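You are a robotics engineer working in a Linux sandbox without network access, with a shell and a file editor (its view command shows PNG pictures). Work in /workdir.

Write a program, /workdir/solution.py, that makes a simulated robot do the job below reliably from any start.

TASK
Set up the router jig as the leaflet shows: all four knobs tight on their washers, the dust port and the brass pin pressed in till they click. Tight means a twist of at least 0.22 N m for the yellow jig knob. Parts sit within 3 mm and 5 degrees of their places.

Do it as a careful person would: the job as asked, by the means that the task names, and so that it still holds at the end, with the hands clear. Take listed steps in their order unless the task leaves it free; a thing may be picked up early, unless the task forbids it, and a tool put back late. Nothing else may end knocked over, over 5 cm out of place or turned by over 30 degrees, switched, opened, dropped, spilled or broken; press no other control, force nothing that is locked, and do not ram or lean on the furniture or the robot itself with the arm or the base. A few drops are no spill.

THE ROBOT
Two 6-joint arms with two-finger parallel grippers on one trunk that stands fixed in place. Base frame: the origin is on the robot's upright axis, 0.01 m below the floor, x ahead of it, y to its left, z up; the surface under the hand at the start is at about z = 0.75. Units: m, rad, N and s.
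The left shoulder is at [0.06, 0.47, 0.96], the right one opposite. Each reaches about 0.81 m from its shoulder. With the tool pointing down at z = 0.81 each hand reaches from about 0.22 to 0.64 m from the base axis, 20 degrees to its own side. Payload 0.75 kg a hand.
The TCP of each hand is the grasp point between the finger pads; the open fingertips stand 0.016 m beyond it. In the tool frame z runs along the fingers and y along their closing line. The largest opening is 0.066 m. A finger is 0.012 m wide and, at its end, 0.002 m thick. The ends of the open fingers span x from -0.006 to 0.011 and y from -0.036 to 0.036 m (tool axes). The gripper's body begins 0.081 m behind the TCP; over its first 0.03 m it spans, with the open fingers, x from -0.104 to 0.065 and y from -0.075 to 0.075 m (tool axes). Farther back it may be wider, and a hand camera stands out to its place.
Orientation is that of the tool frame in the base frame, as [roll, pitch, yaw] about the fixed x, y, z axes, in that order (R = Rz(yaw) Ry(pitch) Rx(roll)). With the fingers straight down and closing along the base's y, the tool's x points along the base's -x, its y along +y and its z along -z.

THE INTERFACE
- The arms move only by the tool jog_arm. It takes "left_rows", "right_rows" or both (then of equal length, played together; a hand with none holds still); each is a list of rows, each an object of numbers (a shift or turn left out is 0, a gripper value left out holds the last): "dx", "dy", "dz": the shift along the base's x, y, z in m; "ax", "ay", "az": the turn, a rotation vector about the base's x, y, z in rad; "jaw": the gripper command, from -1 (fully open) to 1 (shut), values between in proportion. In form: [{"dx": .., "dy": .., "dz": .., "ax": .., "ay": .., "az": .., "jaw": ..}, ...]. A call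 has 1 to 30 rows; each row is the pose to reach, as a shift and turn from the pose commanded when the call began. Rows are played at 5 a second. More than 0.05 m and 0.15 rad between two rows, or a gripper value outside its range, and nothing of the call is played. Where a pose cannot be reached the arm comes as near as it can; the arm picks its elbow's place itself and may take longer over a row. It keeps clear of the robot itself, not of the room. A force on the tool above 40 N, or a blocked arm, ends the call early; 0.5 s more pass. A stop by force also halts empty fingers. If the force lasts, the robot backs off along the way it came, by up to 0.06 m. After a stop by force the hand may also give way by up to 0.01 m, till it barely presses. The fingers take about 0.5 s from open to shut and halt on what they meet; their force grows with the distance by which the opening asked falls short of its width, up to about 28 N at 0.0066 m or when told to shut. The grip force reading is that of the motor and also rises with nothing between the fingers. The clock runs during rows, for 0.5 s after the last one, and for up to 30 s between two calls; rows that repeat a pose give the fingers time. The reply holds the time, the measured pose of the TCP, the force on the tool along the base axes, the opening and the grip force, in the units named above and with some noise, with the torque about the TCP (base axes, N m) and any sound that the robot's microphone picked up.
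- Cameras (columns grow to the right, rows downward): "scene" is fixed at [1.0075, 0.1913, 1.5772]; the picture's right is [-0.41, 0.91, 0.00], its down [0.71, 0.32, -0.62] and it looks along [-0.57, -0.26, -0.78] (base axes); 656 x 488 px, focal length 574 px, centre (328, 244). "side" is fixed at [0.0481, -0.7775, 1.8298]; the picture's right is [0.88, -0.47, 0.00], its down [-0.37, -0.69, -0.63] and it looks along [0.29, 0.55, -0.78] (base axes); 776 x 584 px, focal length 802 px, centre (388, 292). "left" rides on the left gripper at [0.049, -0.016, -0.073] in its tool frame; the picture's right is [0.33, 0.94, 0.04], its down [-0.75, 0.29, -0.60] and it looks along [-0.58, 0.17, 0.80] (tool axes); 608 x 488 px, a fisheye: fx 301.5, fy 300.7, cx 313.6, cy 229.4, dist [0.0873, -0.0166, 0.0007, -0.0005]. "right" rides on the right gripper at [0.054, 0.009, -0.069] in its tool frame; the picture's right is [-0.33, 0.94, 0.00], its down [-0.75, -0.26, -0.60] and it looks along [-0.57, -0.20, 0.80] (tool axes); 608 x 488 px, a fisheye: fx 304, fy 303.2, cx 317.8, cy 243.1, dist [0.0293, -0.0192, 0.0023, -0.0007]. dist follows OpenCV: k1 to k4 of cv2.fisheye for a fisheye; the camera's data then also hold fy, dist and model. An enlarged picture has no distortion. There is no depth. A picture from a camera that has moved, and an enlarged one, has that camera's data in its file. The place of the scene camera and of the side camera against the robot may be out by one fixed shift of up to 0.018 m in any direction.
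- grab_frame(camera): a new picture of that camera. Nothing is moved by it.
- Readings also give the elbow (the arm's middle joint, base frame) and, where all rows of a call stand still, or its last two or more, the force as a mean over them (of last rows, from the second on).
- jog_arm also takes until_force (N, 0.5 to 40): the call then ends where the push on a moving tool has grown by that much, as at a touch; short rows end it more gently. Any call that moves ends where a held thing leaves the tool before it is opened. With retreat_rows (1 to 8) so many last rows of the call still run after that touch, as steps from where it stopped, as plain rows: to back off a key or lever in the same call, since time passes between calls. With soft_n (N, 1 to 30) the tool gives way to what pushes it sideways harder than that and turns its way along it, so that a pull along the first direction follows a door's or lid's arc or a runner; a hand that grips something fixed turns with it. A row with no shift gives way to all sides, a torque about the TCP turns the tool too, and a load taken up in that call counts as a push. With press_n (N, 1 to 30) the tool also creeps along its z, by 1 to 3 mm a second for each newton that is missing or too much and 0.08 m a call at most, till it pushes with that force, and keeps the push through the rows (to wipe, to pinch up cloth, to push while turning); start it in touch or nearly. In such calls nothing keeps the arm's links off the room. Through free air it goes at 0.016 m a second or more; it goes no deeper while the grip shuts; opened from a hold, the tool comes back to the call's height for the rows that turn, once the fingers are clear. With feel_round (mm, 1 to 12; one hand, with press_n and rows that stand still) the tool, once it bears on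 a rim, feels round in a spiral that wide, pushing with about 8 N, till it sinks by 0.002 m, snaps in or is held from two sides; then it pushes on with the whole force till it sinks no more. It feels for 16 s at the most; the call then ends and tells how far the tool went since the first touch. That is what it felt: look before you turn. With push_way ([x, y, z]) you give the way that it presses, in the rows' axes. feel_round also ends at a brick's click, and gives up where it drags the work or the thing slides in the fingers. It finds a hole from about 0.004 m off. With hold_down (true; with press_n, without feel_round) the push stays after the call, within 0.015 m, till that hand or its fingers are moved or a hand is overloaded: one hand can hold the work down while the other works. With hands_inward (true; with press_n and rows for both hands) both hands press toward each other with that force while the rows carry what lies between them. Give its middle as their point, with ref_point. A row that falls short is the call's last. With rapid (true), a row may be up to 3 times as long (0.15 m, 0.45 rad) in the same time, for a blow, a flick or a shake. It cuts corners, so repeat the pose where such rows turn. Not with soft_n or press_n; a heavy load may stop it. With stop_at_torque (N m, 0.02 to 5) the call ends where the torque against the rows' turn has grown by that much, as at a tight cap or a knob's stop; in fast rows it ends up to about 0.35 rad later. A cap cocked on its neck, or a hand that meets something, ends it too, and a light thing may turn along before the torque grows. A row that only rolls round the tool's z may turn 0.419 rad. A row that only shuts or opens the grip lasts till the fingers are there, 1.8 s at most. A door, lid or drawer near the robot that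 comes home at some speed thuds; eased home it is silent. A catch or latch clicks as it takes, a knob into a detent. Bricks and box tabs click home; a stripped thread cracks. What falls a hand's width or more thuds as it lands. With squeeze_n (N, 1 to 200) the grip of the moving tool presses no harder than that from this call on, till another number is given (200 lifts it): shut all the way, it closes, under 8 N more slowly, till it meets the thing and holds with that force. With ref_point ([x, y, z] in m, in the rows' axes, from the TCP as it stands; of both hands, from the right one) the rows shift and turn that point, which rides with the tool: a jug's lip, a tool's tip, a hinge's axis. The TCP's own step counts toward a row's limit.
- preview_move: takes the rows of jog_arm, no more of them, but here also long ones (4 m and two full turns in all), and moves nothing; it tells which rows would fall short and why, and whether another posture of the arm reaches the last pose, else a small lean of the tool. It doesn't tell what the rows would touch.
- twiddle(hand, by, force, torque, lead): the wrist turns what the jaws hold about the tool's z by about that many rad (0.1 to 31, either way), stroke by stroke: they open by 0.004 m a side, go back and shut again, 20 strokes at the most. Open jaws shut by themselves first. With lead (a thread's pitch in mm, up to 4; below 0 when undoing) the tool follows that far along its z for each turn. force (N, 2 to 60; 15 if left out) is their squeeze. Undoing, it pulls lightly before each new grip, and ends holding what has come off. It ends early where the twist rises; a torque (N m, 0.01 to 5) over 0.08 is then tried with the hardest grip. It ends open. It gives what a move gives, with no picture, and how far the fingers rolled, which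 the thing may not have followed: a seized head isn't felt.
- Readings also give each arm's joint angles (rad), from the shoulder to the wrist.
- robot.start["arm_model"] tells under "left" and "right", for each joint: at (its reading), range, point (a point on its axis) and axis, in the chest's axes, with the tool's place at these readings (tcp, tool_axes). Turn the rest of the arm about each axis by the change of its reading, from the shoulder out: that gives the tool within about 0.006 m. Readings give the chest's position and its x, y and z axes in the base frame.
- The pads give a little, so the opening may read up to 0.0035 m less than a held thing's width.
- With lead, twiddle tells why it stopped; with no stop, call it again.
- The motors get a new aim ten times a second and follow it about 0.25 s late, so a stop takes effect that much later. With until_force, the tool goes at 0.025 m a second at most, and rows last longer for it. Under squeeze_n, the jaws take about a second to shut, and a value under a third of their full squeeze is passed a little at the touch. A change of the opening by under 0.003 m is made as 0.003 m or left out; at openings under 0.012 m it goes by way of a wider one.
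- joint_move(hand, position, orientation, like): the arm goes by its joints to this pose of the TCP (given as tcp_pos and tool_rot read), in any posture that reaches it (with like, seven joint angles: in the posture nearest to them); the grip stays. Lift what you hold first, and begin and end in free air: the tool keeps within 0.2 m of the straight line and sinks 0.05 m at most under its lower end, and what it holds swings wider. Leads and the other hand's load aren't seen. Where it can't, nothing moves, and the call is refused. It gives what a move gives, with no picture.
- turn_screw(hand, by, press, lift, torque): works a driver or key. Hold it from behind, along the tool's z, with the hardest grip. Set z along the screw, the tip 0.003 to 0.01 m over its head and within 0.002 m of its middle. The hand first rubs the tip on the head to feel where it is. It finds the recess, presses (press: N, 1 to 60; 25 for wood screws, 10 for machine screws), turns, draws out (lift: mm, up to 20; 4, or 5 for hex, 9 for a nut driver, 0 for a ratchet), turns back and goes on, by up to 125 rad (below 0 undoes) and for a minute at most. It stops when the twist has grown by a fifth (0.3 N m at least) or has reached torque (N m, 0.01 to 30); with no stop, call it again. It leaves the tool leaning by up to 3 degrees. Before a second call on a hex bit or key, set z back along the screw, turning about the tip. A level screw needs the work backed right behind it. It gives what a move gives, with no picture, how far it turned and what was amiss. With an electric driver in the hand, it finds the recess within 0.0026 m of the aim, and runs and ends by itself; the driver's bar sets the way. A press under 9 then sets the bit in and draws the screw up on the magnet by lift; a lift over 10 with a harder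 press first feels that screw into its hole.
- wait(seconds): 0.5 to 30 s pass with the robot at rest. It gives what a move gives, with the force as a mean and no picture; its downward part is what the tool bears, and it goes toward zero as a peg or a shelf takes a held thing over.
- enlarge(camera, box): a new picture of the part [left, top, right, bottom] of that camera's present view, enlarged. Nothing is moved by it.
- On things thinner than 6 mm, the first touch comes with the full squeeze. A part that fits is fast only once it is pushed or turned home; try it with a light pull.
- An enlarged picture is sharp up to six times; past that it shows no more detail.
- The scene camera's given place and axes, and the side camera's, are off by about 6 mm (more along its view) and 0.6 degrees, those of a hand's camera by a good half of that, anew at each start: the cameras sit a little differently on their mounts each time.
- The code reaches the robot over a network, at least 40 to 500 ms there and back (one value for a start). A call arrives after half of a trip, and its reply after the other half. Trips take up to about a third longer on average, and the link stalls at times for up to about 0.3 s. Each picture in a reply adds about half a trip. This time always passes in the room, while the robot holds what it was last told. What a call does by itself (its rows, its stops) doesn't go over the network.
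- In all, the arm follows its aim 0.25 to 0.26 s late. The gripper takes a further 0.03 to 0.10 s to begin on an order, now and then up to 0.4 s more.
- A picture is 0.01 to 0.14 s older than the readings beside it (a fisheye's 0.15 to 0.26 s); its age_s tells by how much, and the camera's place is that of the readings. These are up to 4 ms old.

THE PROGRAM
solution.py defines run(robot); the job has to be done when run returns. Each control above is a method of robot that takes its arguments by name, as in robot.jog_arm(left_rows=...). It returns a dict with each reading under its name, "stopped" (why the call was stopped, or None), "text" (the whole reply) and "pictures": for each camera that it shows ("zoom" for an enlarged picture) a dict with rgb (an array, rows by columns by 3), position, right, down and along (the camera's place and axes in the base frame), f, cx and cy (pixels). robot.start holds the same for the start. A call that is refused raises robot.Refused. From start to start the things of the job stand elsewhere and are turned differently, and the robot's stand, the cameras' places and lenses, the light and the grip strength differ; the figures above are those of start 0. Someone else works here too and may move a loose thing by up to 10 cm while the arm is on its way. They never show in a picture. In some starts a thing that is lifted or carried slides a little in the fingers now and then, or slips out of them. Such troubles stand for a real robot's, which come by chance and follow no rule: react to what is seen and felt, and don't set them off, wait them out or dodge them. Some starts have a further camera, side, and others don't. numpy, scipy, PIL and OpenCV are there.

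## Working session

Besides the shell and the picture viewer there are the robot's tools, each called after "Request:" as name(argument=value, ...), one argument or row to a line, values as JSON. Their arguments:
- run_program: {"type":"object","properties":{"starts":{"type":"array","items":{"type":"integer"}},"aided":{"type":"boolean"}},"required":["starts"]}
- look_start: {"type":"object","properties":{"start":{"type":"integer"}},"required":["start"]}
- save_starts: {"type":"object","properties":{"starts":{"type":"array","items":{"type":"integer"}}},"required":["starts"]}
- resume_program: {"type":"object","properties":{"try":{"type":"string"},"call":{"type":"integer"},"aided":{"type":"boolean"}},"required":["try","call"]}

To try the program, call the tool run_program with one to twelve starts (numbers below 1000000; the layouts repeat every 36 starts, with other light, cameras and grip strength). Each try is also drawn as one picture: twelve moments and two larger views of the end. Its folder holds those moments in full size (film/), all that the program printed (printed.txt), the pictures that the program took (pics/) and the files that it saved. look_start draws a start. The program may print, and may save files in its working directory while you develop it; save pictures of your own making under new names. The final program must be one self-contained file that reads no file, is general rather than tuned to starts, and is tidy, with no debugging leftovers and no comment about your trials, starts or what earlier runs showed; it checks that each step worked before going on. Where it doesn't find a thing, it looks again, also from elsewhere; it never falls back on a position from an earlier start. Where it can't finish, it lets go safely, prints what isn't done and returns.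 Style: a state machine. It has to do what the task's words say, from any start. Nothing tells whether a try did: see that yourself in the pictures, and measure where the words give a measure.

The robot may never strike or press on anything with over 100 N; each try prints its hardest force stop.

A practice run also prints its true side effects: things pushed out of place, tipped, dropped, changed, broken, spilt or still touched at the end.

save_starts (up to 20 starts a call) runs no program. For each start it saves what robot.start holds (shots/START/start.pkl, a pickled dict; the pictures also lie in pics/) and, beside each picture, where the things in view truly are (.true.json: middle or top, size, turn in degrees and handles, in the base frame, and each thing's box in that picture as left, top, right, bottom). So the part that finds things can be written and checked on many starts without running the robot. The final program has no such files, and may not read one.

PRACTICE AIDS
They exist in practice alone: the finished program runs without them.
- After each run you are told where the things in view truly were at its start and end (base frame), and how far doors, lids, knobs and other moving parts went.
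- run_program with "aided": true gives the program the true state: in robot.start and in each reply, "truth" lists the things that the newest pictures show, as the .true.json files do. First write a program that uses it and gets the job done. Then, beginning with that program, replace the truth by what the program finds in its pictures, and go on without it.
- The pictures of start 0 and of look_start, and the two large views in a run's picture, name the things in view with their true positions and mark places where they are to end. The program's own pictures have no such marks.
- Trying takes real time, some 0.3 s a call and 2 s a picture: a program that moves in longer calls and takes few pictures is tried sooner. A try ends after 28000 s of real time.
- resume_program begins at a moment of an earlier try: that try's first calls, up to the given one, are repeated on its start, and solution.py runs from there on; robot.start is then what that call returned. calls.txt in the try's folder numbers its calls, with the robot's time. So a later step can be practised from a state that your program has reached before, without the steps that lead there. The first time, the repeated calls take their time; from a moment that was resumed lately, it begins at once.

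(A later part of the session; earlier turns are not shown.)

```bash
cd /workdir && wc src/*.py exp/*.py
```

```text
   120    360   2903 src/a_geom.py
   150    767   6355 src/b_shapes.py
   220   1274   9565 src/c_parts.py
   200   1287   9979 src/d_vision.py
   102    830   6336 src/d_w_find.py
    50    383   2508 src/e_kin.py
   275   1498  13260 src/f_arm.py
   111    752   6015 src/g_room.py
   110    652   5324 src/h_site.py
   163   1145   9042 src/j_plan.py
   129    865   7183 src/k_drag.py
   359   2015  17120 src/l_hands.py
   277   1272  12461 src/m_job.py
    68    234   3900 exp/dev.py
    19     31    872 exp/e1.py
    37     92   1971 exp/e2.py
    30    127   2125 exp/e3.py
    32     92   2095 exp/e4.py
    29    104   1878 exp/e5.py
    12     39    636 exp/e6.py
    37    116   2462 exp/e7.py
     7     46    425 exp/ed.py
    24     65   1629 exp/fitbase.py
    42    132   2742 exp/fitfinger.py
    54    157   3759 exp/fitparts.py
    20     70   1320 exp/fr.py
    70    226   3741 exp/head.py
    13     41    829 exp/kin.py
    26     92   1840 exp/kin2.py
    18     80   1351 exp/lay.py
    11     43    955 exp/lay2.py
    12     42    696 exp/m.py
    49    166   2359 exp/mock.py
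    14     47    472 exp/skip.py
    19     70    868 exp/sum.py
   111    444   6879 exp/x.py
  3020  15656 153855 total
```

```bash
cd /workdir && cat src/e_kin.py src/f_arm.py
```

```text
# ---------------------------------------------------------------- arm kinematics

UPPER, CRANK, FOREARM, WRIST = 0.3, 0.05955, 0.3, 0.1997
LOWEST = np.array([-2.0, -1.6, 0.45, -2.6, 0.3, -2.9])
HIGHEST = np.array([2.0, 1.12, 2.9, 2.6, 2.08, 2.9])
STIFFNESS = np.array([120.0, 207, 230, 70, 65, 20])
ENCODER = 2 * np.pi / 4096
DOWN = np.diag([-1.0, 1.0, -1.0])


class Chain:
    """Kinematics of one arm, for single poses or stacks of them; the left arm mirrors the right one."""

    def __init__(self, shoulder):
        self.shoulder = np.array(shoulder, float)
        self.side = 1.0 if shoulder[1] < 0 else -1.0

    def frames(self, q):
        """The joints' points and axes, and the pose of the tool."""
        s, q = self.side, np.moveaxis(q, -1, 0)
        turn = spin(EZ, s * q[0])
        elbow = self.shoulder + turn @ spin(EY, q[1]) @ np.array([CRANK, 0, UPPER])
        fore = turn @ spin(EY, q[1] + q[2] - np.pi / 2) @ spin(EX, s * q[3])
        wrist = elbow + fore[..., 0] * FOREARM
        hand = fore @ spin(EY, q[4]) @ spin(EX, s * q[5])
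        points = [self.shoulder, self.shoulder, elbow, wrist, wrist, wrist]
        axes = [s * EZ, turn[..., 1], turn[..., 1], s * fore[..., 0], fore[..., 1], s * hand[..., 0]]
        return points, axes, pose(wrist + hand[..., 0] * WRIST, hand @ spin(EY, np.pi / 2))

    def tool(self, q):
        return self.frames(q)[2]

    def jacobian(self, q, point):
        points, axes, _ = self.frames(q)
        return np.r_[np.cross(axes, point - np.array(points)).T, np.transpose(axes)]

    def joints(self, T):
        """The joint angles for a tool pose, with the elbow up; NaN where it is out of reach."""
        s, link, crank = self.side, np.hypot(UPPER, CRANK), np.arctan2(CRANK, UPPER)
        x, y, z = np.moveaxis(T[..., :3, 3] - T[..., :3, 2] * WRIST - self.shoulder, -1, 0)
        bend = (x * x + y * y + z * z - link ** 2 - FOREARM ** 2) / (2 * link * FOREARM)
        bend = np.arccos(np.where(np.abs(bend) <= 1, bend, np.nan))
        yaw = np.arctan2(y, x)
        pitch = np.arctan2(np.hypot(x, y), z) - np.arctan2(FOREARM * np.sin(bend), link + FOREARM * np.cos(bend))
        M = spin(EY, np.pi / 2 - pitch - bend) @ spin(EZ, -yaw) @ T[..., :3, :3] @ spin(EY, -np.pi / 2)
        roll, twist = np.arctan2(M[..., 1, 0], -M[..., 2, 0]), np.arctan2(M[..., 0, 1], M[..., 0, 2])
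        nod = np.arccos(np.clip(M[..., 0, 0], -1, 1))
        return np.stack([s * yaw, pitch - crank, bend + crank, s * roll, nod, s * twist], -1)


# ---------------------------------------------------------------- one arm

class Setback(Exception):
    """A step that did not come out as planned."""


def camera_pose(picture):
    u, _, vt = np.linalg.svd(np.c_[picture["right"], picture["down"], picture["along"]])
    return pose(picture["position"], u @ vt)


class Arm:
    """Moves an arm to true poses, allowing for its joints' offsets and friction."""

    def __init__(self, robot, name):
        self.robot, self.name = robot, name
        start = robot.start
        self.chain = Chain(np.add(start["chest position"], start["arm_model"][name]["point"][1]))
        self.lens = start["pictures"][name]
        self.note(start)
        self.rated_mount = inv(self.chain.tool(self.reading)) @ camera_pose(self.lens)
        self.errors = np.zeros(12)
        self.aim, self.ways = None, np.zeros(6)
        self.opening = WIDEST

    def note(self, reply):
        self.reply = reply
        self.reading = np.delete(reply[self.name + "_joint angles"], 2)
        self.width = reply[self.name + "_grip_width"]

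    @property
    def offsets(self):
        return self.errors[:6]

    @property
    def mount(self):
        return moved(self.rated_mount, self.errors[6:])

    @property
    def tool(self):
        return self.chain.tool(self.reading + self.offsets)

    def joints(self, T):
        """The joint readings at which the tool truly is at T."""
        return self.chain.joints(T) - self.offsets

    def reaches(self, T, margin=0.0):
        q = self.joints(T)
        return ((q > LOWEST + margin) & (q < HIGHEST - margin)).all(-1)

    # ------------------------------------------------------------ moving

    def lag(self, q, ways):
        """How far the aim has to lead each joint when it turns these ways."""
        lever = norm((self.chain.tool(q)[:3, 3] - self.chain.shoulder)[:2])
        rising = np.array([2.5, 1 - 15 * lever, 2, 2.5, 3, 4]) * MM
        falling = np.array([-2.5, -10 - 65 * lever, -11.5, -2.5, -5.5, -2]) * MM
        return (rising + falling) / 2 + ways * (rising - falling) / 2

    def resume(self):
        """Gives the arm a known aim again, where it stands."""
        self.aim, self.ways = self.reading + self.lag(self.reading, 0), np.zeros(6)
        T = self.chain.tool(self.aim)
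        angles = Rotation.from_matrix(T[:3, :3]).as_euler("xyz")
        try:
            self.note(self.robot.joint_move(hand=self.name, position=T[:3, 3].tolist(), orientation=angles.tolist(),
                                            like=np.insert(self.aim, 2, 0).tolist()))
        except self.robot.Refused:
            pass

    def jog(self, steps, opening=None, **options):
        """Plays steps from the present aim; tells whether all of them were played."""
        rows = [dict(zip(("dx", "dy", "dz", "ax", "ay", "az"), map(float, step))) for step in steps]
        if opening is not None:
            self.opening = float(np.clip(opening, 0, WIDEST))
            rows[0]["jaw"] = 1 - 2 * self.opening / WIDEST
        self.note(self.robot.jog_arm(**{self.name + "_rows": rows}, **options))
        whole = not self.reply["stopped"] and "out of reach" not in self.reply["text"]
        if "press_n" in options or not whole:
            self.aim = None
        return whole

    def play(self, aims, opening=None):
        rows, before = [], self.aim
        for aim in aims:
            step = step_between(self.chain.tool(before), self.chain.tool(aim))
            count = int(max(norm(step[:3]) / 0.044, norm(step[3:]) / 0.135)) + 1
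            rows += list(np.linspace(before, aim, count + 1)[1:])
            before = aim
        for batch in np.array_split(np.array(rows), (len(rows) + 21) // 22):
            origin = self.chain.tool(self.aim)
            if not self.jog([step_between(origin, T) for T in self.chain.tool(batch)], opening):
                raise Setback(f"the {self.name} arm's move ended early: {self.reply['stopped'] or 'out of reach'}")
            self.aim, opening = batch[-1], None

    def follow(self, path, opening=None):
        """Takes the joints through these readings."""
        if self.aim is None:
            self.resume()
        aims, before, ways = [], self.reading, self.ways
        idle = np.abs(np.array(path) - before).max(0) < 0.6 * ENCODER
        surplus = np.clip(self.aim - before - self.lag(before, ways), -0.008, 0.008)
        for q in path:
            now = np.where(idle | (q == before), ways, np.sign(q - before))
            surplus = np.where(now == ways, surplus * np.exp(-np.abs(q - before) / 0.3), 0)
            aims.append(np.where(idle, self.aim, q + self.lag(q, now) + surplus))
            before, ways = q, now
        self.play(aims + aims[-1:], opening)
        self.ways = ways

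    def glide(self, goal, stride=0.012, opening=None):
        """Moves the tool along a straight line."""
        step = step_between(self.tool, goal)
        count = int(max(norm(step[:3]) / stride, norm(step[3:]) / 0.1)) + 1
        path = self.joints(np.array([moved(self.tool, step * k / count) for k in range(1, count + 1)]))
        if not ((path > LOWEST - 0.1) & (path < HIGHEST + 0.09)).all():
            raise Setback(f"the {self.name} arm can't follow a straight line there")
        self.follow(path, opening)

    def trim(self, goal, point, tolerance=0.5 * MM, tries=3):
        """Brings a point of the tool to its goal, across the vertical by the wrist, which is finest."""
        for _ in range(tries):
            here = apply(self.tool, point)
            miss = np.r_[apply(goal, point) - here, step_between(self.tool, goal)[3:]]
            if norm(miss[:2]) < tolerance and abs(miss[2]) < 2 * tolerance and norm(miss[3:]) < 25 * tolerance:
                return
            J = self.chain.jacobian(self.reading + self.offsets, here)
            change = self.joints(goal) - self.reading
            if np.isnan(change).any():
                return
            change[:3] *= np.abs(change[:3]) > 1.6 * ENCODER
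            weights = np.array([1, 1, 0.3, 0.03, 0.03, 0.1])
            change[3:] += np.linalg.lstsq(J[:, 3:] * weights[:, None], (miss - J @ change) * weights, rcond=None)[0]
            self.follow([self.reading + change])

    def haul(self, tools):
        """Drags a load through these poses, leading it by as much as the joints give."""
        path = self.joints(tools)
        ways, strain = np.sign(path[-1] - self.reading), np.zeros(6)
        for k in range(len(path) + 4):
            q = path[min(k, len(path) - 1)]
            self.play([q + self.lag(q, ways) + strain] * 2)
            strain = np.clip(strain + 0.5 * (q - self.reading), -0.12, 0.12)
            if k >= len(path) - 1 and norm((self.tool - tools[-1])[:3, 3]) < 4 * MM:
                break
        self.relax()

    def sink(self, goal):
        """Lowers the tool toward the goal till something bears it; gives the height that is left."""
        for height in np.arange((self.tool - goal)[2, 3], 0, -7 * MM)[1:].tolist() + [0]:
            self.glide(shifted(goal, EZ * height), 3 * MM)
            if (self.tool - goal)[2, 3] > height + 5 * MM:
                break
        return (self.tool - goal)[2, 3]

    def push(self, line, point, force):
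        """Presses straight down with a point of the tool, on the vertical through its place at the pose line."""
        T = shifted(line, EZ * (apply(self.tool, point) - apply(line, point))[2])
        q = self.joints(T)
        torques = -force * self.chain.jacobian(q + self.offsets, apply(T, point))[2]
        self.play([q + self.lag(q, 0) + torques / STIFFNESS] * 3)

    def relax(self):
        """Stops pushing on whatever the tool touches."""
        if self.aim is None:
            self.resume()
        self.play([self.reading + self.lag(self.reading, 0)])
        self.ways = np.zeros(6)

    def roll(self, angle, pace, **options):
        """Turns the last joint alone, clockwise as seen along the tool; tells whether it went all the way."""
        if self.aim is None:
            self.resume()
        angles = np.linspace(0, angle, int(abs(angle) / pace) + 2)[1:]
        if not self.jog(np.outer(angles, np.r_[0, 0, 0, self.chain.tool(self.aim)[:3, 2]]), **options):
            return False
        self.aim[5] += self.chain.side * angle
        return True

    def grip(self, opening):
        self.jog(np.zeros((2, 6)), opening)

    # ------------------------------------------------------------ looking

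    def pixels(self, points):
        """Where points in the camera's frame fall in its fisheye picture."""
        lens, across = self.lens, lengths(points[..., :2]) + 1e-9
        angle = np.arctan2(across, points[..., 2])
        bent = angle * np.polyval(np.r_[lens["dist"][::-1], 1], np.minimum(angle, 1.3) ** 2)
        return points[..., :2] * (bent / across)[..., None] * [lens["f"], lens["fy"]] + [lens["cx"], lens["cy"]]

    @property
    def field(self):
        """The corners of the part of the picture that is used."""
        return np.array([[self.lens["cx"] - 240, 0], [self.lens["cx"] + 240, self.lens["cy"] + 170]])

    def look(self, points=None, pad=0.0):
        """An undistorted picture of these points and the room within pad of them, or of everything."""
        low, high = self.field
        if points is not None:
            seen = apply(inv(self.tool @ self.mount), points)
            spots, border = self.pixels(seen), 6 + pad / lengths(seen).min() * self.lens["f"]
            middle, half = (spots.max(0) + spots.min(0)) / 2, np.maximum(np.ptp(spots, axis=0) / 2 + border, 40)
            low, high = np.clip(middle - half, low, high - 60), np.clip(middle + half, low + 60, high)
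        reply = self.robot.enlarge(camera=self.name, box=[int(v) for v in (*low, *high)])
        return self.view(reply["pictures"]["zoom"], self.reading, self.width)

    def view(self, picture, reading, width):
        tool = self.chain.tool(reading + self.offsets)
        view = View(picture, tool @ self.mount, finger_shape(width).solids.at(tool, 1.5 * MM))
        view.source = self, picture, reading, width
        return view


class Calibration:
    """Finds the joints' offsets, the cameras' mounts and the jig's size from pictures of the base."""

    def __init__(self, arms):
        self.arms = arms
        self.scale = 0.96
        self.sightings = {arm: [] for arm in arms}
        self.mounts = {}
        self.place = None

    def see_fingers(self, arm, views):
        views = [View(view.source[1], arm.rated_mount) for view in views]
        shape, prior = finger_shape(WIDEST), doubt(3 * MM, 0.004)
        starts = [locate(shape, [np.eye(4)], view, prior, 9 * MM).T for view in views]
        fit = best_of([refine(shape, T, views, prior, 7, anchor=np.eye(4)) for T in starts])
        if fit.support > 0.4:
            self.mounts[arm] = inv(fit.T) @ arm.rated_mount

    def see_base(self, view, guess):
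        shape, prior = shape_of(BASE, self.scale), doubt(0.02, 0.1)
        fit = refine(shape, locate(shape, [guess], view, prior, 0.05).T, [view], prior, 12)
        arm, _, reading, _ = view.source
        self.place = np.r_[guess[:3, 3], heading(guess[:, 0])]
        if fit.support > 0.7:
            seen = inv(view.T) @ fit.T
            self.sightings[arm].append((reading, seen[:3, 3] / self.scale, seen[:3, :3]))

    def solve(self):
        """Sets the arms' errors and the scale, and gives the base's pose."""
        if min(map(len, self.sightings.values())) < 5:
            raise Setback("too few pictures show the base clearly")
        spreads = np.r_[np.full(6, 0.05), np.full(3, 3.5 * MM), np.full(3, 0.006)]
        groups = [[np.array(column) for column in zip(*self.sightings[arm])] for arm in self.arms]

        def misses(x):
            scale, place = x[0], x[1:5]
            out = [[(scale - 0.96) / 0.04]]
            for arm, errors, (readings, positions, rotations) in zip(self.arms, x[5:].reshape(2, -1), groups):
                mount = moved(arm.rated_mount, errors[6:])
                out.append(errors / spreads)
                if arm in self.mounts:
                    tips = [pose(-PAD_CENTRE) @ M for M in (mount, self.mounts[arm])]
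                    out.append(step_between(np.eye(4), tips[0] @ inv(tips[1])) / np.repeat([0.25 * MM, 0.005], 3))
                seen = arm.chain.tool(readings + errors[:6]) @ mount @ pose(positions * scale, rotations)
                turns = seen[:, :3, :3] @ spin(EZ, -place[3])
                turns = (turns - np.swapaxes(turns, 1, 2))[:, [2, 0, 1], [1, 2, 0]] / 2
                out += [(seen[:, :3, 3] - place[:3]).ravel() / (0.5 * MM), turns.ravel() / 0.003]
            return np.concatenate(out)

        x = np.concatenate([[self.scale], self.place] + [arm.errors for arm in self.arms])
        x = least_squares(misses, x, loss="soft_l1", f_scale=2.5, x_scale=0.01, max_nfev=40).x
        x = least_squares(misses, x, loss="cauchy", f_scale=2.5, x_scale=0.01, max_nfev=20).x
        if np.median(np.abs(misses(x))) > 3:
            raise Setback("the pictures of the base don't agree")
        for arm, errors in zip(self.arms, x[5:].reshape(2, -1)):
            arm.errors = errors
        self.scale = float(x[0])
        return flat(x[1:4], x[4])
```

```bash
cd /workdir && cat src/l_hands.py src/m_job.py
```

```text
# ---------------------------------------------------------------- looking round

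SHOWN = CLEAR = 0.55
ON_TABLE = doubt([6 * MM, 6 * MM, 3 * MM], [0.08, 0.08, 0.15])
IN_HAND = doubt(3 * MM, 0.1)
LEVEL = doubt([5 * MM, 5 * MM, 2 * MM], [0.003, 0.003, 0.03])
STEADY = doubt([1.5 * MM, 1.5 * MM, 0.7 * MM], [0.002, 0.002, 0.005])


def park(arm, relief):
    travel(arm, pose(arm.chain.shoulder + [0.27, -0.04 * arm.chain.side, 0.1], DOWN), relief, opening=WIDEST)


def face(arm, targets, distance, relief, variety=0):
    """Takes the hand's camera to where it shows the targets; each variety gives another such place."""
    tools, shown = viewpoints(arm, targets, [distance], relief)
    if not len(tools):
        raise Setback(f"the {arm.name} camera can't get there")
    steepness = unit((tools @ arm.mount)[:, :3, 3] - targets.mean(0))[:, 2]
    costs = 0.15 * np.abs(arm.joints(tools) - arm.reading).max(1) - 6 * shown - 4 * steepness
    costs += np.random.default_rng(variety).random(len(costs)) * min(variety, 2)
    travel(arm, tools[costs.argmin()], relief, opening=WIDEST)


def patch(centre, half):
    return centre + lattice(*[np.linspace(-half, half, 5)] * 2, (0,))


def tour(arm, targets, relief, count):
    """Poses that show the targets from postures as unlike as can be, in a short order."""
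    tools, shown = viewpoints(arm, targets, [0.2, 0.27, 0.35], relief)
    tools = tools[shown > 0.75 * shown.max(initial=0)]
    joints, chosen, order = arm.joints(tools) * [3, 3, 3, 1.5, 1.5, 1], [], []
    for _ in range(min(count, len(tools))):
        chosen.append(np.min([lengths(joints - q) for q in [joints.mean(0), *joints[chosen]]], axis=0).argmax())
    while chosen:
        order.append(min(chosen, key=lambda k: norm(joints[k] - joints[order[-1]]) if order else joints[k, 5]))
        chosen.remove(order[-1])
    return tools[order]


class Eyes:
    """The working arm, what it holds, and what its camera tells of the site."""

    def __init__(self, arms, site):
        self.arms, self.site = arms, site
        self.arm = None
        self.part = self.grasp = None
        self.base = site.base

    def use(self, arm):
        """Makes this the working arm; the other one goes out of its way."""
        if self.arm not in (None, arm):
            park(self.arm, self.site.relief())
        self.arm = arm

    def nearest_arm(self, point):
        return min(self.arms, key=lambda arm: norm(arm.chain.shoulder - point) - 0.04 * (arm is self.arm))

    @property
    def held_pose(self):
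        return self.arm.tool @ inv(self.grasp)

    def in_the_way(self, without=()):
        """What may hide something from the working arm's camera."""
        solids = self.site.solids([*without, self.part])
        if self.part and self.part not in without:
            solids += self.site.shape(self.part.kind).solids.at(self.held_pose, 1.5 * MM)
        return solids

    def turns(self, kind, T, angles):
        return [turned(T, spin(EZ, angle * DEG), self.site.middle(kind, T)) for angle in angles]

    def see(self, kind, guesses, radius, prior, without=(), view=None):
        """Where a part that is expected near one of the guesses is; None if it doesn't show there."""
        shape, hiding = self.site.shape(kind), self.in_the_way(without)
        view = view or self.arm.look(apply(guesses[0], shape.points), radius + 3 * MM)
        fit = match(shape, guesses, view, prior, radius, hiding)
        if kind is FENCE and not self.part:
            fit = best_of([fit, refine(shape, self.turns(kind, fit.T, [180])[0], [view], prior, 7, hiding)])
        return fit.T if fit.support > SHOWN and fit.points > 25 else None

    def see_held(self, view=None):
        """Measures how the part lies in the fingers."""
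        tool, kind = self.arm.tool, self.part.kind
        if self.arm.width < 4 * MM:
            raise Setback(f"the {kind.name} is no longer in the fingers")
        guesses = [turned(self.held_pose, spin(tool[:3, 1], angle * DEG), apply(tool, PAD_CENTRE))
                   for angle in (0, -4, 4, -10, 10, -20, 20, -35, 35, -50, 50, -70, 70, -90, 90)]
        T = self.see(kind, guesses, 8 * MM, IN_HAND, [self.part], view)
        if T is None:
            raise Setback(f"the {kind.name} doesn't show in the fingers")
        self.grasp = inv(T) @ tool

    def on_the_jig(self):
        return self.in_the_way([BASE] + [seat for seat in self.site.seats if seat.kind.sides == 1])

    def see_base(self, radius=0.01):
        """Measures the base anew, as the working arm has it now."""
        site = self.site
        view = self.arm.look(apply(site.base, site.shape(BASE).points), radius)
        guesses = self.turns(BASE, site.base, np.array([0, -1, 1, -2, 2, -3, 3]) * radius * 150)
        fit = match(site.jig(), guesses, view, LEVEL, radius, self.on_the_jig())
        if fit.support < SHOWN or fit.points < 25:
            raise Setback("the base is not where it was")
        self.base = refine(site.jig(), fit.T, [view], LEVEL, 7, self.on_the_jig()).T
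        site.set_base(self.base)

    def find_base_again(self):
        targets = apply(self.site.base, self.site.shape(BASE).inner)
        self.use(self.nearest_arm(targets.mean(0)))
        for variety in range(3):
            face(self.arm, targets[::7], 0.3, self.site.relief(), variety)
            if variety:
                fit = find_base([self.arm.look()], self.site.base[:3, 3] - EZ * BASE_HEIGHT * MM, self.site.scale)
                if fit.support > 0.4:
                    self.site.set_base(fit.T)
            try:
                return self.see_base(0.035)
            except Setback:
                continue
        raise Setback("the base can't be found")

    def gauge(self, seat):
        """Measures the held part and the jig around it in one picture; gives the part's offset from its seat."""
        view = self.arm.look(apply(self.held_pose, self.site.shape(seat.kind).points), 0.03)
        self.see_held(view)
        fit = refine(self.site.jig(), self.base, [view], STEADY, 20, self.on_the_jig())
        if fit.support > SHOWN:
            self.base = fit.T
            self.site.set_base(fit.T)
        return self.offset(seat, self.held_pose)

    def offset(self, seat, T):
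        return apply(inv(self.base), T[:3, 3]) - np.array(seat.spot) * self.site.unit

    def identify(self, kind, T):
        """Takes a close look at what may be a part; gives how clearly it is one, and its pose."""
        site, shape = self.site, self.site.shape(kind)
        view, hiding = self.arm.look(apply(T, shape.points), 0.018), self.in_the_way()
        spot = np.r_[site.middle(kind, T)[:2], site.board[2, 3]]
        fit = Fit(T)
        for lie in kind.lies:
            span = 360 // kind.sides if abs(lie[2, 2]) > 0.99 else 360
            guesses = (self.turns(kind, T, (0, -3, 3, 180, 177, 183)) if kind.sides == 1
                       else lying(shape, spin(EZ, np.arange(0, span, 15) * DEG) @ lie, spot))
            fit = best_of([fit, locate(shape, guesses, view, ON_TABLE, 0.014, hiding, tries=5)])
            if fit.weakest > 0.6:
                break
        fit = best_of([refine(shape, T, [view], ON_TABLE, 12, hiding) for T in self.turns(kind, fit.T, (0, 180))])
        inner = apply(fit.T, shape.inner)
        share = np.mean(view.sees(inner) & ~hiding.hide(view.eye, inner))
        T, height = site.grounded(kind, fit.T, view.eye)
        fair = fit.support > 0.5 and tint_match(kind, shape, fit.T, view, hiding) > 0.3 and abs(height) < 0.012
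        return fit.weakest * min(share / 0.8, 1) * fair, T

    def scan(self, spot, variety):
        """Looks for the missing parts around a spot of the table; gives the sightings that are in doubt."""
        site, doubtful = self.site, []
        self.use(self.nearest_arm(spot))
        face(self.arm, patch(spot, 0.13), 0.34, site.relief(), variety)
        view = self.arm.look(patch(spot, 0.2))
        for kind in filter(site.missing, (FENCE, COMB, KNOB, WASHER, PORT, PIN)):
            for score, T in candidates(kind, site.shape(kind), view, spot, 0.19, kind.lies[:1 + 3 * variety],
                                       site.missing(kind) + 1 + variety, site.odds(variety)):
                if site.missing(kind) and score > 0.12 / (1 + variety / 2):
                    clearness, T = self.identify(kind, T)
                    if clearness > CLEAR:
                        site.add(kind, T)
                    elif clearness > CLEAR / 2:
                        doubtful.append((clearness, kind, T))
        return doubtful

    def confirm(self, kind, T, variety):
        """Looks at a doubtful sighting from nearer by."""
        site, middle = self.site, self.site.middle(kind, T)
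        self.use(self.nearest_arm(middle))
        face(self.arm, apply(T, site.shape(kind).inner[::5]), 0.26, site.relief(), variety)
        clearness, T = self.identify(kind, T)
        if clearness > CLEAR - 0.04 - 0.04 * variety and norm(site.middle(kind, T) - middle) < 0.012:
            site.add(kind, T)


# ---------------------------------------------------------------- handling the parts

HOVER = 0.03
LEAD = 1.25 * MM
TWIST = 0.3
KNOB_OPENING = 0.058


class Hands(Eyes):
    """What the arms can do on the site."""

    def go(self, goal, opening=None):
        load = apply(inv(self.grasp), self.site.shape(self.part.kind).points) if self.part else None
        travel(self.arm, goal, self.site.relief(without=[self.part]), load, opening)

    def rise(self, height=HOVER):
        self.arm.glide(raised(self.arm, self.arm.tool, height), 7 * MM)

    def lower_to(self, goal):
        arm = self.arm
        arm.glide(shifted(goal, EZ * 12 * MM))
        arm.trim(shifted(goal, EZ * 12 * MM), PAD_CENTRE, 1.0 * MM, 3)
        arm.glide(goal, 4 * MM)
        arm.trim(goal, PAD_CENTRE, 0.8 * MM, 4)

    def approach(self, part, move):
        """Goes over the part and looks at it; gives how it has to be moved from the plan to where it is seen."""
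        self.use(move.arm)
        self.go(raised(move.arm, move.T @ move.grasp, HOVER), move.opening)
        T = self.see(part.kind, self.turns(part.kind, part.T, (0, -12, 12, -25, 25)), 0.012, ON_TABLE, [part])
        if T is None:
            self.site.loose.remove(part)
            raise Setback(f"the {part.kind.name} is not where it was")
        change, part.T = T @ inv(part.T), self.site.grounded(part.kind, T, T[:3, 3] + EZ, [part])[0]
        return change

    def take(self, part, move, change):
        arm, site = self.arm, self.site
        self.lower_to(change @ move.T @ move.grasp)
        arm.grip(0)
        if not -5.5 * MM < arm.width - move.width < 7 * MM:
            arm.grip(move.opening)
            raise Setback(f"the fingers missed the {part.kind.name}")
        self.part, self.grasp = part, inv(change @ move.T) @ arm.tool
        points = apply(part.T, site.shape(part.kind).points)
        self.rise(max(HOVER, site.relief([part]).height(points).max() - points[:, 2].min() + 0.012))
        self.see_held()

    def release(self, opening):
        part, self.part.T = self.part, self.held_pose
        self.arm.grip(opening)
        self.part = None
        return part

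    def put(self, T, opening, hover=0.02):
        """Sets the held part down on the board."""
        self.go(raised(self.arm, T @ self.grasp, hover))
        if self.arm.sink(shifted(T @ self.grasp, -EZ * 2 * MM)) > 0.04:
            raise Setback(f"something is under the {self.part.kind.name}")
        self.release(opening).T = T
        self.rise()

    def insert(self, seat, goal):
        """Brings the held part onto its guide, and down it as far as it slides."""
        arm, site = self.arm, self.site
        on_base, depth = inv(site.base) @ goal, seat.depth * site.unit
        tip = EZ * site.shape(seat.kind).corners[:, 2].min()

        def over(height, aside=0):
            return shifted(self.base @ on_base @ self.grasp, EZ * height + aside)

        self.go(raised(arm, goal @ self.grasp, depth + 0.018))
        self.see_held()
        self.see_base()
        for attempt in range(9):
            aside = level(2.4 * attempt) * (attempt > 1) * (0.5 + 0.1 * attempt) * MM
            arm.glide(over(depth + 8 * MM), 4 * MM)
            self.gauge(seat)
            arm.trim(over(depth + 3.5 * MM, aside), apply(inv(self.grasp), tip), 0.5 * MM, 10)
            arm.glide(over(depth - 6 * MM, aside), 3 * MM)
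            offset = self.gauge(seat)
            if offset[2] > depth - 3.5 * MM and (norm(offset[:2]) < MM or offset[2] < depth - 1.5 * MM):
                arm.glide(over(depth - 6 * MM, aside), 3 * MM)
                offset = self.gauge(seat)
            if offset[2] < depth - 2.8 * MM and norm(offset[:2]) < 2.2 * MM:
                break
        else:
            raise Setback(f"the {seat.kind.name} doesn't go onto its place")
        if seat.kind in (FENCE, COMB, WASHER):
            for _ in range(3):
                arm.glide(over(-1.5 * MM), 3 * MM)
                if self.gauge(seat)[2] < 1.5 * MM:
                    break

    def press(self, seat):
        """Presses with the fingertips on a part that stands in its hole; tells whether it clicked."""
        site, part = self.site, seat.part
        top, opening = EZ * seat.kind.crown[0] * site.unit, seat.kind.crown[1] * site.unit
        arm, goal, point = pressing(site, self.arms, apply(part.T, top), opening)
        self.use(arm)
        self.go(raised(arm, goal, 0.018), 0.04)
        T = self.inspect(seat, part.T)
        if T is None or norm(self.offset(seat, T)[:2]) > 3 * MM:
            return False
        spot = apply(self.base, np.array(seat.spot) * site.unit + top + self.offset(seat, T) * EZ)
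        goal = shifted(goal, spot - apply(goal, point))
        arm.glide(shifted(goal, EZ * 5 * MM), 3 * MM, opening)
        arm.trim(shifted(goal, EZ * 4 * MM), point, 0.7 * MM, 8)
        arm.glide(shifted(goal, -EZ * MM), 2 * MM)
        clicks = 0
        for force in (6, 10, 14, 18, 21, 24, 27, 30, 32, 34, 36):
            arm.push(goal, point, force)
            clicks += clicks > 0 or any(sound in arm.reply["text"] for sound in ("snap", "click"))
            if clicks > 2 or norm((apply(arm.tool, point) - spot)[:2]) > 6 * MM:
                break
        arm.relax()
        part.T = shifted(T, (apply(arm.tool, point) - spot) * EZ)
        arm.glide(raised(arm, arm.tool, 0.015), 4 * MM, 0)
        arm.grip(0.04)
        return clicks > 0

    def inspect(self, seat, T):
        """Looks at a part that was let go near T; gives its pose."""
        self.see_base()
        return self.see(seat.kind, self.turns(seat.kind, T, (0, 15, 30, 45) if seat.kind is KNOB else (0,)),
                        6 * MM, IN_HAND, [seat, seat.under, BASE])

    def regrip(self, seat):
        """Takes the knob on its stud with the wrist wound back for a long stroke."""
        arm, part = self.arm, seat.part
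        grasp = pinches(EZ * 11 * self.site.unit, np.eye(3), [0.0], on_axis=True)[0]
        while arm.chain.side * arm.reading[5] > LOWEST[5] + 0.6:
            arm.roll(-min(arm.chain.side * arm.reading[5] - LOWEST[5] - 0.5, 3.8), 0.135)
        T = self.inspect(seat, part.T)
        if T is None:
            raise Setback("the knob doesn't show on its stud")
        part.T = T
        tools = alike(flat(T[:3, 3], heading(T[:, 0])), 6) @ grasp
        wound = arm.chain.side * arm.joints(tools)[:, 5]
        goal = tools[np.where(wound > LOWEST[5], wound, np.inf).argmin()]
        arm.glide(goal, 4 * MM)
        arm.trim(goal, PAD_CENTRE * [0, 1, 1], 0.6 * MM, 6)
        arm.grip(0)
        if not -4 * MM < arm.width - KNOB.grips[0].width * self.site.unit < 2 * MM:
            raise Setback("the fingers missed the knob")

    def stroke(self, seat):
        """Turns the gripped knob as far as the wrist goes, slowly near the washer; tells whether it met a stop."""
        arm, part = self.arm, seat.part
        free = (self.offset(seat, part.T)[2] - 1.2 * MM) / LEAD * 2 * np.pi
        grasp, stopped = inv(part.T) @ arm.tool, False
        while not stopped and arm.chain.side * arm.reading[5] < HIGHEST[5] - 0.15:
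            angle, pace = (min(free, 3.8), 0.135) if free > 0.5 else (1.15, 0.04)
            angle = min(angle, HIGHEST[5] - arm.chain.side * arm.reading[5])
            stopped, free = not arm.roll(angle, pace, stop_at_torque=TWIST), free - angle
        part.T = arm.tool @ inv(grasp)
        return stopped

    def pull(self, arm, tools):
        """Draws the base along by a stud."""
        self.use(arm)
        on_base = inv(self.site.base) @ tools
        self.go(raised(arm, tools[0], 0.045), 0.025)
        self.see_base()
        self.lower_to(self.base @ on_base[0])
        arm.grip(0)
        if not 3 * MM < arm.width < 12 * MM:
            raise Setback("the fingers missed the stud")
        grasp = inv(self.site.base) @ arm.tool
        arm.haul(self.site.base @ on_base[1:] @ inv(on_base[0]) @ grasp)
        self.site.set_base(arm.tool @ inv(grasp))
        arm.grip(0.025)
        self.rise(0.045)
        self.find_base_again()


# ---------------------------------------------------------------- the job as a state machine

WORK_CENTRE = np.array([0.5, 0.0, 0.75])
PARTS = (PIN, FENCE, PORT, COMB, WASHER, KNOB)

State = enum.Enum("State", "CALIBRATE SEARCH CHOOSE PULL TAKE CARRY PRESS TIGHTEN CHECK RECOVER FINISH END")


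class Job:
    """Each state has a method of its name that does one step, checks it and returns the next state."""

    def __init__(self, robot):
        self.robot = robot
        self.arms = [Arm(robot, "left"), Arm(robot, "right")]
        self.site = self.hands = None
        self.seat = self.planner = self.move = self.grips = None
        self.opening = WIDEST
        self.last_seen = None
        self.stuck = []
        self.pulls = self.searches = self.setbacks = 0

    def run(self, state=State.CALIBRATE):
        for steps in itertools.count():
            try:
                state = getattr(self, state.name.lower())()
            except (Setback, self.robot.Refused) as trouble:
                print(f"Setback in {state.name}: {trouble}")
                state = State.RECOVER
            if state is State.END:
                return
            if steps > 500:
                state = State.FINISH

    @property
    def relief(self):
        return self.site.relief() if self.site else Relief(0.87, [PLATFORM] + backdrop(flat([0.61, 0, WORK_CENTRE[2]])))

    def calibrate(self):
        """Finds the base and the board, and by pictures of the base how each arm and camera truly stands."""
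        calibration, relief, overviews = Calibration(self.arms), self.relief, []
        for arm in self.arms:
            park(arm, relief)
        for arm in self.arms:
            views, fingers = [], []
            for x, y in ((-0.06, 0.36), (0.0, 0.12), (-0.1, 0.0)):
                face(arm, patch(WORK_CENTRE + [x, -y * arm.chain.side, 0], 0.15), 0.38, relief, self.setbacks)
                views.append(arm.look())
                fingers.append(arm.look(apply(arm.tool, np.concatenate(finger_shape(WIDEST).clouds[::2])), 0.01))
            calibration.see_fingers(arm, fingers)
            fit = find_base(views, WORK_CENTRE, calibration.scale)
            if fit.support < 0.7:
                raise Setback(f"the base doesn't show to the {arm.name} camera")
            base = flat(np.r_[fit.T[:2, 3], WORK_CENTRE[2] + BASE_HEIGHT * MM], heading(fit.T[:, 0]))
            shape = shape_of(BASE, calibration.scale)
            for tool in tour(arm, apply(base, shape.inner[::7]), relief, 10):
                travel(arm, tool, relief)
                calibration.see_base(arm.look(apply(base, shape.points), 0.035), base)
            park(arm, relief)
            overviews += views
        base = calibration.solve()
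        overviews = [view.source[0].view(*view.source[1:]) for view in overviews]
        board = find_board(overviews, base, calibration.scale, shape.solids.at(base, 2 * MM))
        if board.support < 0.35:
            raise Setback("the parts board doesn't show")
        self.site = Site(calibration.scale, board.T, base)
        self.hands = Hands(self.arms, self.site)
        return State.SEARCH

    def search(self):
        """Looks the table over, each time from elsewhere, till all parts are accounted for."""
        site = self.site
        for variety in range(3):
            across = (-0.1, 0.1) if variety != 1 else (-0.16, 0.0, 0.16)
            spots = list(apply(site.board, lattice(np.linspace(-0.36, 0.36, 4 + variety % 2), across, (0,))))
            if self.last_seen is None:
                spots.sort(key=lambda spot: spot[1])
            else:
                here = np.r_[self.last_seen[:2], site.board[2, 3]]
                spots = sorted(spots + [here], key=lambda spot: norm(spot - here))[:3 + 6 * variety]
            doubtful = []
            for spot in spots:
                if any(map(site.missing, PARTS)):
                    doubtful += self.hands.scan(spot, variety)
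            for _, kind, T in sorted(doubtful, key=lambda sighting: -sighting[0])[:12]:
                if site.missing(kind):
                    self.hands.confirm(kind, T, variety)
            if not any(map(site.missing, PARTS)):
                return State.CHOOSE
        self.last_seen = None
        self.searches += 1
        return State.CHOOSE

    def plan(self, parts, seat=None, keep_off=()):
        """Settles on the easiest way to take one of the parts to the seat, or out of the way."""
        options = []
        for part in parts:
            planner = Planner(self.site, self.arms, part, seat, keep_off)
            moves = planner.picks(part.T)
            if moves:
                move = moves[min(5 * max(part.failures - 1, 0), len(moves) - 1)]
                options.append((move.cost + 3 * part.failures, planner, move))
        if options:
            _, self.planner, self.move = min(options, key=lambda option: option[0])
        return bool(options)

    def draw_nearer(self, seats):
        """The next state on the way to having these seats within reach; None if there is no use in moving."""
        mover = Mover(self.site, self.arms, seats, self.stuck)
        pulls, parts = mover.plan() if self.pulls < 14 else ([], [])
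        if parts and self.plan(parts, keep_off=mover.swept(pulls)):
            return State.TAKE
        if parts:
            self.stuck += parts
            return State.CHOOSE
        for length in range(len(pulls[0].places) if pulls else 0, 1, -1):
            self.grips = mover.grips(pulls[0].seat, pulls[0].places[:length])
            if self.grips:
                return State.PULL
        return None

    def choose(self):
        """Decides what the next seat needs."""
        site = self.site
        todo = [seat for seat in site.seats if not seat.done]
        if not todo:
            return State.FINISH
        self.seat = seat = todo[0]
        if seat.part:
            return State.CHECK
        parts = [part for part in site.loose if part.kind is seat.kind]
        if not parts:
            return State.SEARCH if self.searches < 2 else State.FINISH
        urgent = [s for s in todo if s.kind in (PIN, FENCE)] or todo
        beyond = [overreach(site, self.arms, place_of(site.base), s) for s in ([seat] if seat.kind is PORT else urgent)]
        state = self.draw_nearer(urgent) if max(beyond) > 0.012 else None
        if state or self.plan(parts, seat):
            return state or State.TAKE
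        for part in parts:
            middle = site.middle(part.kind, part.T)
            others = [(lengths(apply(p.T, site.shape(p.kind).points) - middle).min(), p) for p in site.loose if p is not part]
            for gap, other in sorted(others, key=lambda other: other[0]):
                if gap < 0.1 and self.plan([other], keep_off=[ring(circle(0.11, middle[:2]), 1)]):
                    return State.TAKE
        state = self.draw_nearer(todo)
        if not state:
            site.loose.remove(parts[0])
            self.last_seen = parts[0].T[:3, 3]
            raise Setback(f"there is no way to bring the {seat.kind.name} to its place")
        return state

    def pull(self):
        self.pulls += 1
        self.hands.pull(*self.grips)
        return State.CHOOSE

    def take(self):
        part, move = self.planner.part, self.move
        middle = self.last_seen = self.site.middle(part.kind, part.T)
        part.failures += 1
        change = self.hands.approach(part, move)
        if part.failures < 4 and (norm((apply(change, middle) - middle)[:2]) > 7 * MM or norm(rotvec(change)) > 0.15):
            return State.CHOOSE
        self.hands.take(part, move, change)
        part.failures -= 1
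        return State.CARRY

    def carry(self):
        """Takes the held part to its seat, or to a place from which it can be taken better."""
        hands, seat = self.hands, self.seat
        destination = self.planner.destination(hands.arm, hands.grasp, allow_seat=seat.setbacks % 2 == 0)
        if destination is None:
            raise Setback(f"there is no place for the {hands.part.kind.name}")
        T, self.opening, final = destination
        if not final:
            hands.put(T, self.opening)
            seat.setbacks += seat.setbacks % 2
            return State.CHOOSE
        hands.insert(seat, T)
        seat.part = hands.release(0 if seat.kind is KNOB else self.opening)
        self.site.loose.remove(seat.part)
        return State.TIGHTEN if seat.kind is KNOB else State.CHECK

    def press(self):
        self.seat.fast = self.hands.press(self.seat)
        if not self.seat.fast:
            raise Setback(f"the {self.seat.kind.name} didn't click")
        return State.CHECK

    def tighten(self):
        hands, seat = self.hands, self.seat
        if hands.arm.opening > 0:
            top = self.site.goal(seat)[:3, 3] + EZ * 0.055
            hands.use(min(self.arms, key=lambda arm: norm(arm.chain.shoulder - top)))
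            hands.go(pose(top, DOWN), KNOB_OPENING)
            hands.regrip(seat)
        for _ in range(16):
            seat.fast = hands.stroke(seat)
            hands.arm.grip(KNOB_OPENING)
            if seat.fast:
                return State.CHECK
            hands.regrip(seat)
        raise Setback("the knob doesn't get tight")

    def check(self):
        """Looks whether the part sits in its place."""
        hands, seat = self.hands, self.seat
        if norm((hands.arm.tool - self.site.goal(seat))[:3, 3]) < 0.06:
            hands.rise()
        else:
            face(hands.arm, apply(seat.part.T, self.site.shape(seat.kind).inner[::5]), 0.2, self.relief, seat.setbacks)
        T = hands.inspect(seat, seat.part.T)
        self.last_seen = seat.part.T[:3, 3]
        offset = np.ones(3) if T is None else hands.offset(seat, T)
        if norm(offset[:2]) < 2.5 * MM and tilt_of(T) < 12 * DEG:
            seat.part.T, fastening = T, State.PRESS if seat.kind.crown else State.TIGHTEN if seat.kind is KNOB else None
            if offset[2] < 2.2 * MM and (seat.fast or fastening is not State.TIGHTEN):
                seat.done = True
                print(f"The {seat.kind.name} is in its place.")
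                return State.CHOOSE
            if fastening:
                return fastening
        self.site.loose += [] if T is None else [Part(seat.kind, T)]
        seat.part = None
        raise Setback(f"the {seat.kind.name} doesn't sit in its place")

    def recover(self):
        """Gets clear after a setback, and takes stock."""
        hands, seat = self.hands, self.seat
        self.setbacks += 1
        if seat:
            seat.setbacks += 1
        if self.setbacks > (30 if hands else 3) or (seat and seat.setbacks > 14):
            return State.FINISH
        if not hands:
            return State.CALIBRATE
        if hands.part and hands.arm.width < 4 * MM:
            self.last_seen = hands.held_pose[:3, 3]
            self.site.loose.remove(hands.release(0.02))
        if not hands.part:
            hands.arm.grip(max(hands.arm.opening, hands.arm.width + 0.012))
        hands.rise(0.04)
        if hands.part:
            with contextlib.suppress(Setback):
                hands.see_held()
                if self.planner.destination(hands.arm, hands.grasp, allow_seat=seat.setbacks % 2 == 0):
                    return State.CARRY
            self.put_back()
        if seat:
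            seat.setbacks += seat.setbacks % 2
        hands.find_base_again()
        return State.SEARCH

    def put_back(self):
        """Sets the held part down where it was taken up, feeling for the board."""
        part = self.hands.part
        self.hands.put(part.T, self.move.opening, hover=0.05)
        self.last_seen = part.T[:3, 3]
        self.site.loose.remove(part)

    def finish(self):
        """Lets go of what is held, clears the hands away and tells what isn't done."""
        steps = [functools.partial(park, arm, self.relief) for arm in self.arms]
        if self.hands and self.hands.part:
            steps.insert(0, self.put_back)
        for step in steps:
            try:
                step()
            except (Setback, self.robot.Refused) as trouble:
                print(f"Setback in FINISH: {trouble}")
        undone = [seat.kind.name for seat in (self.site.seats if self.site else seats_in_order()) if not seat.done]
        print("Not done: " + ", ".join(undone) if undone else "The jig is set up.")
        return State.END


def run(robot):
    Job(robot).run()
```

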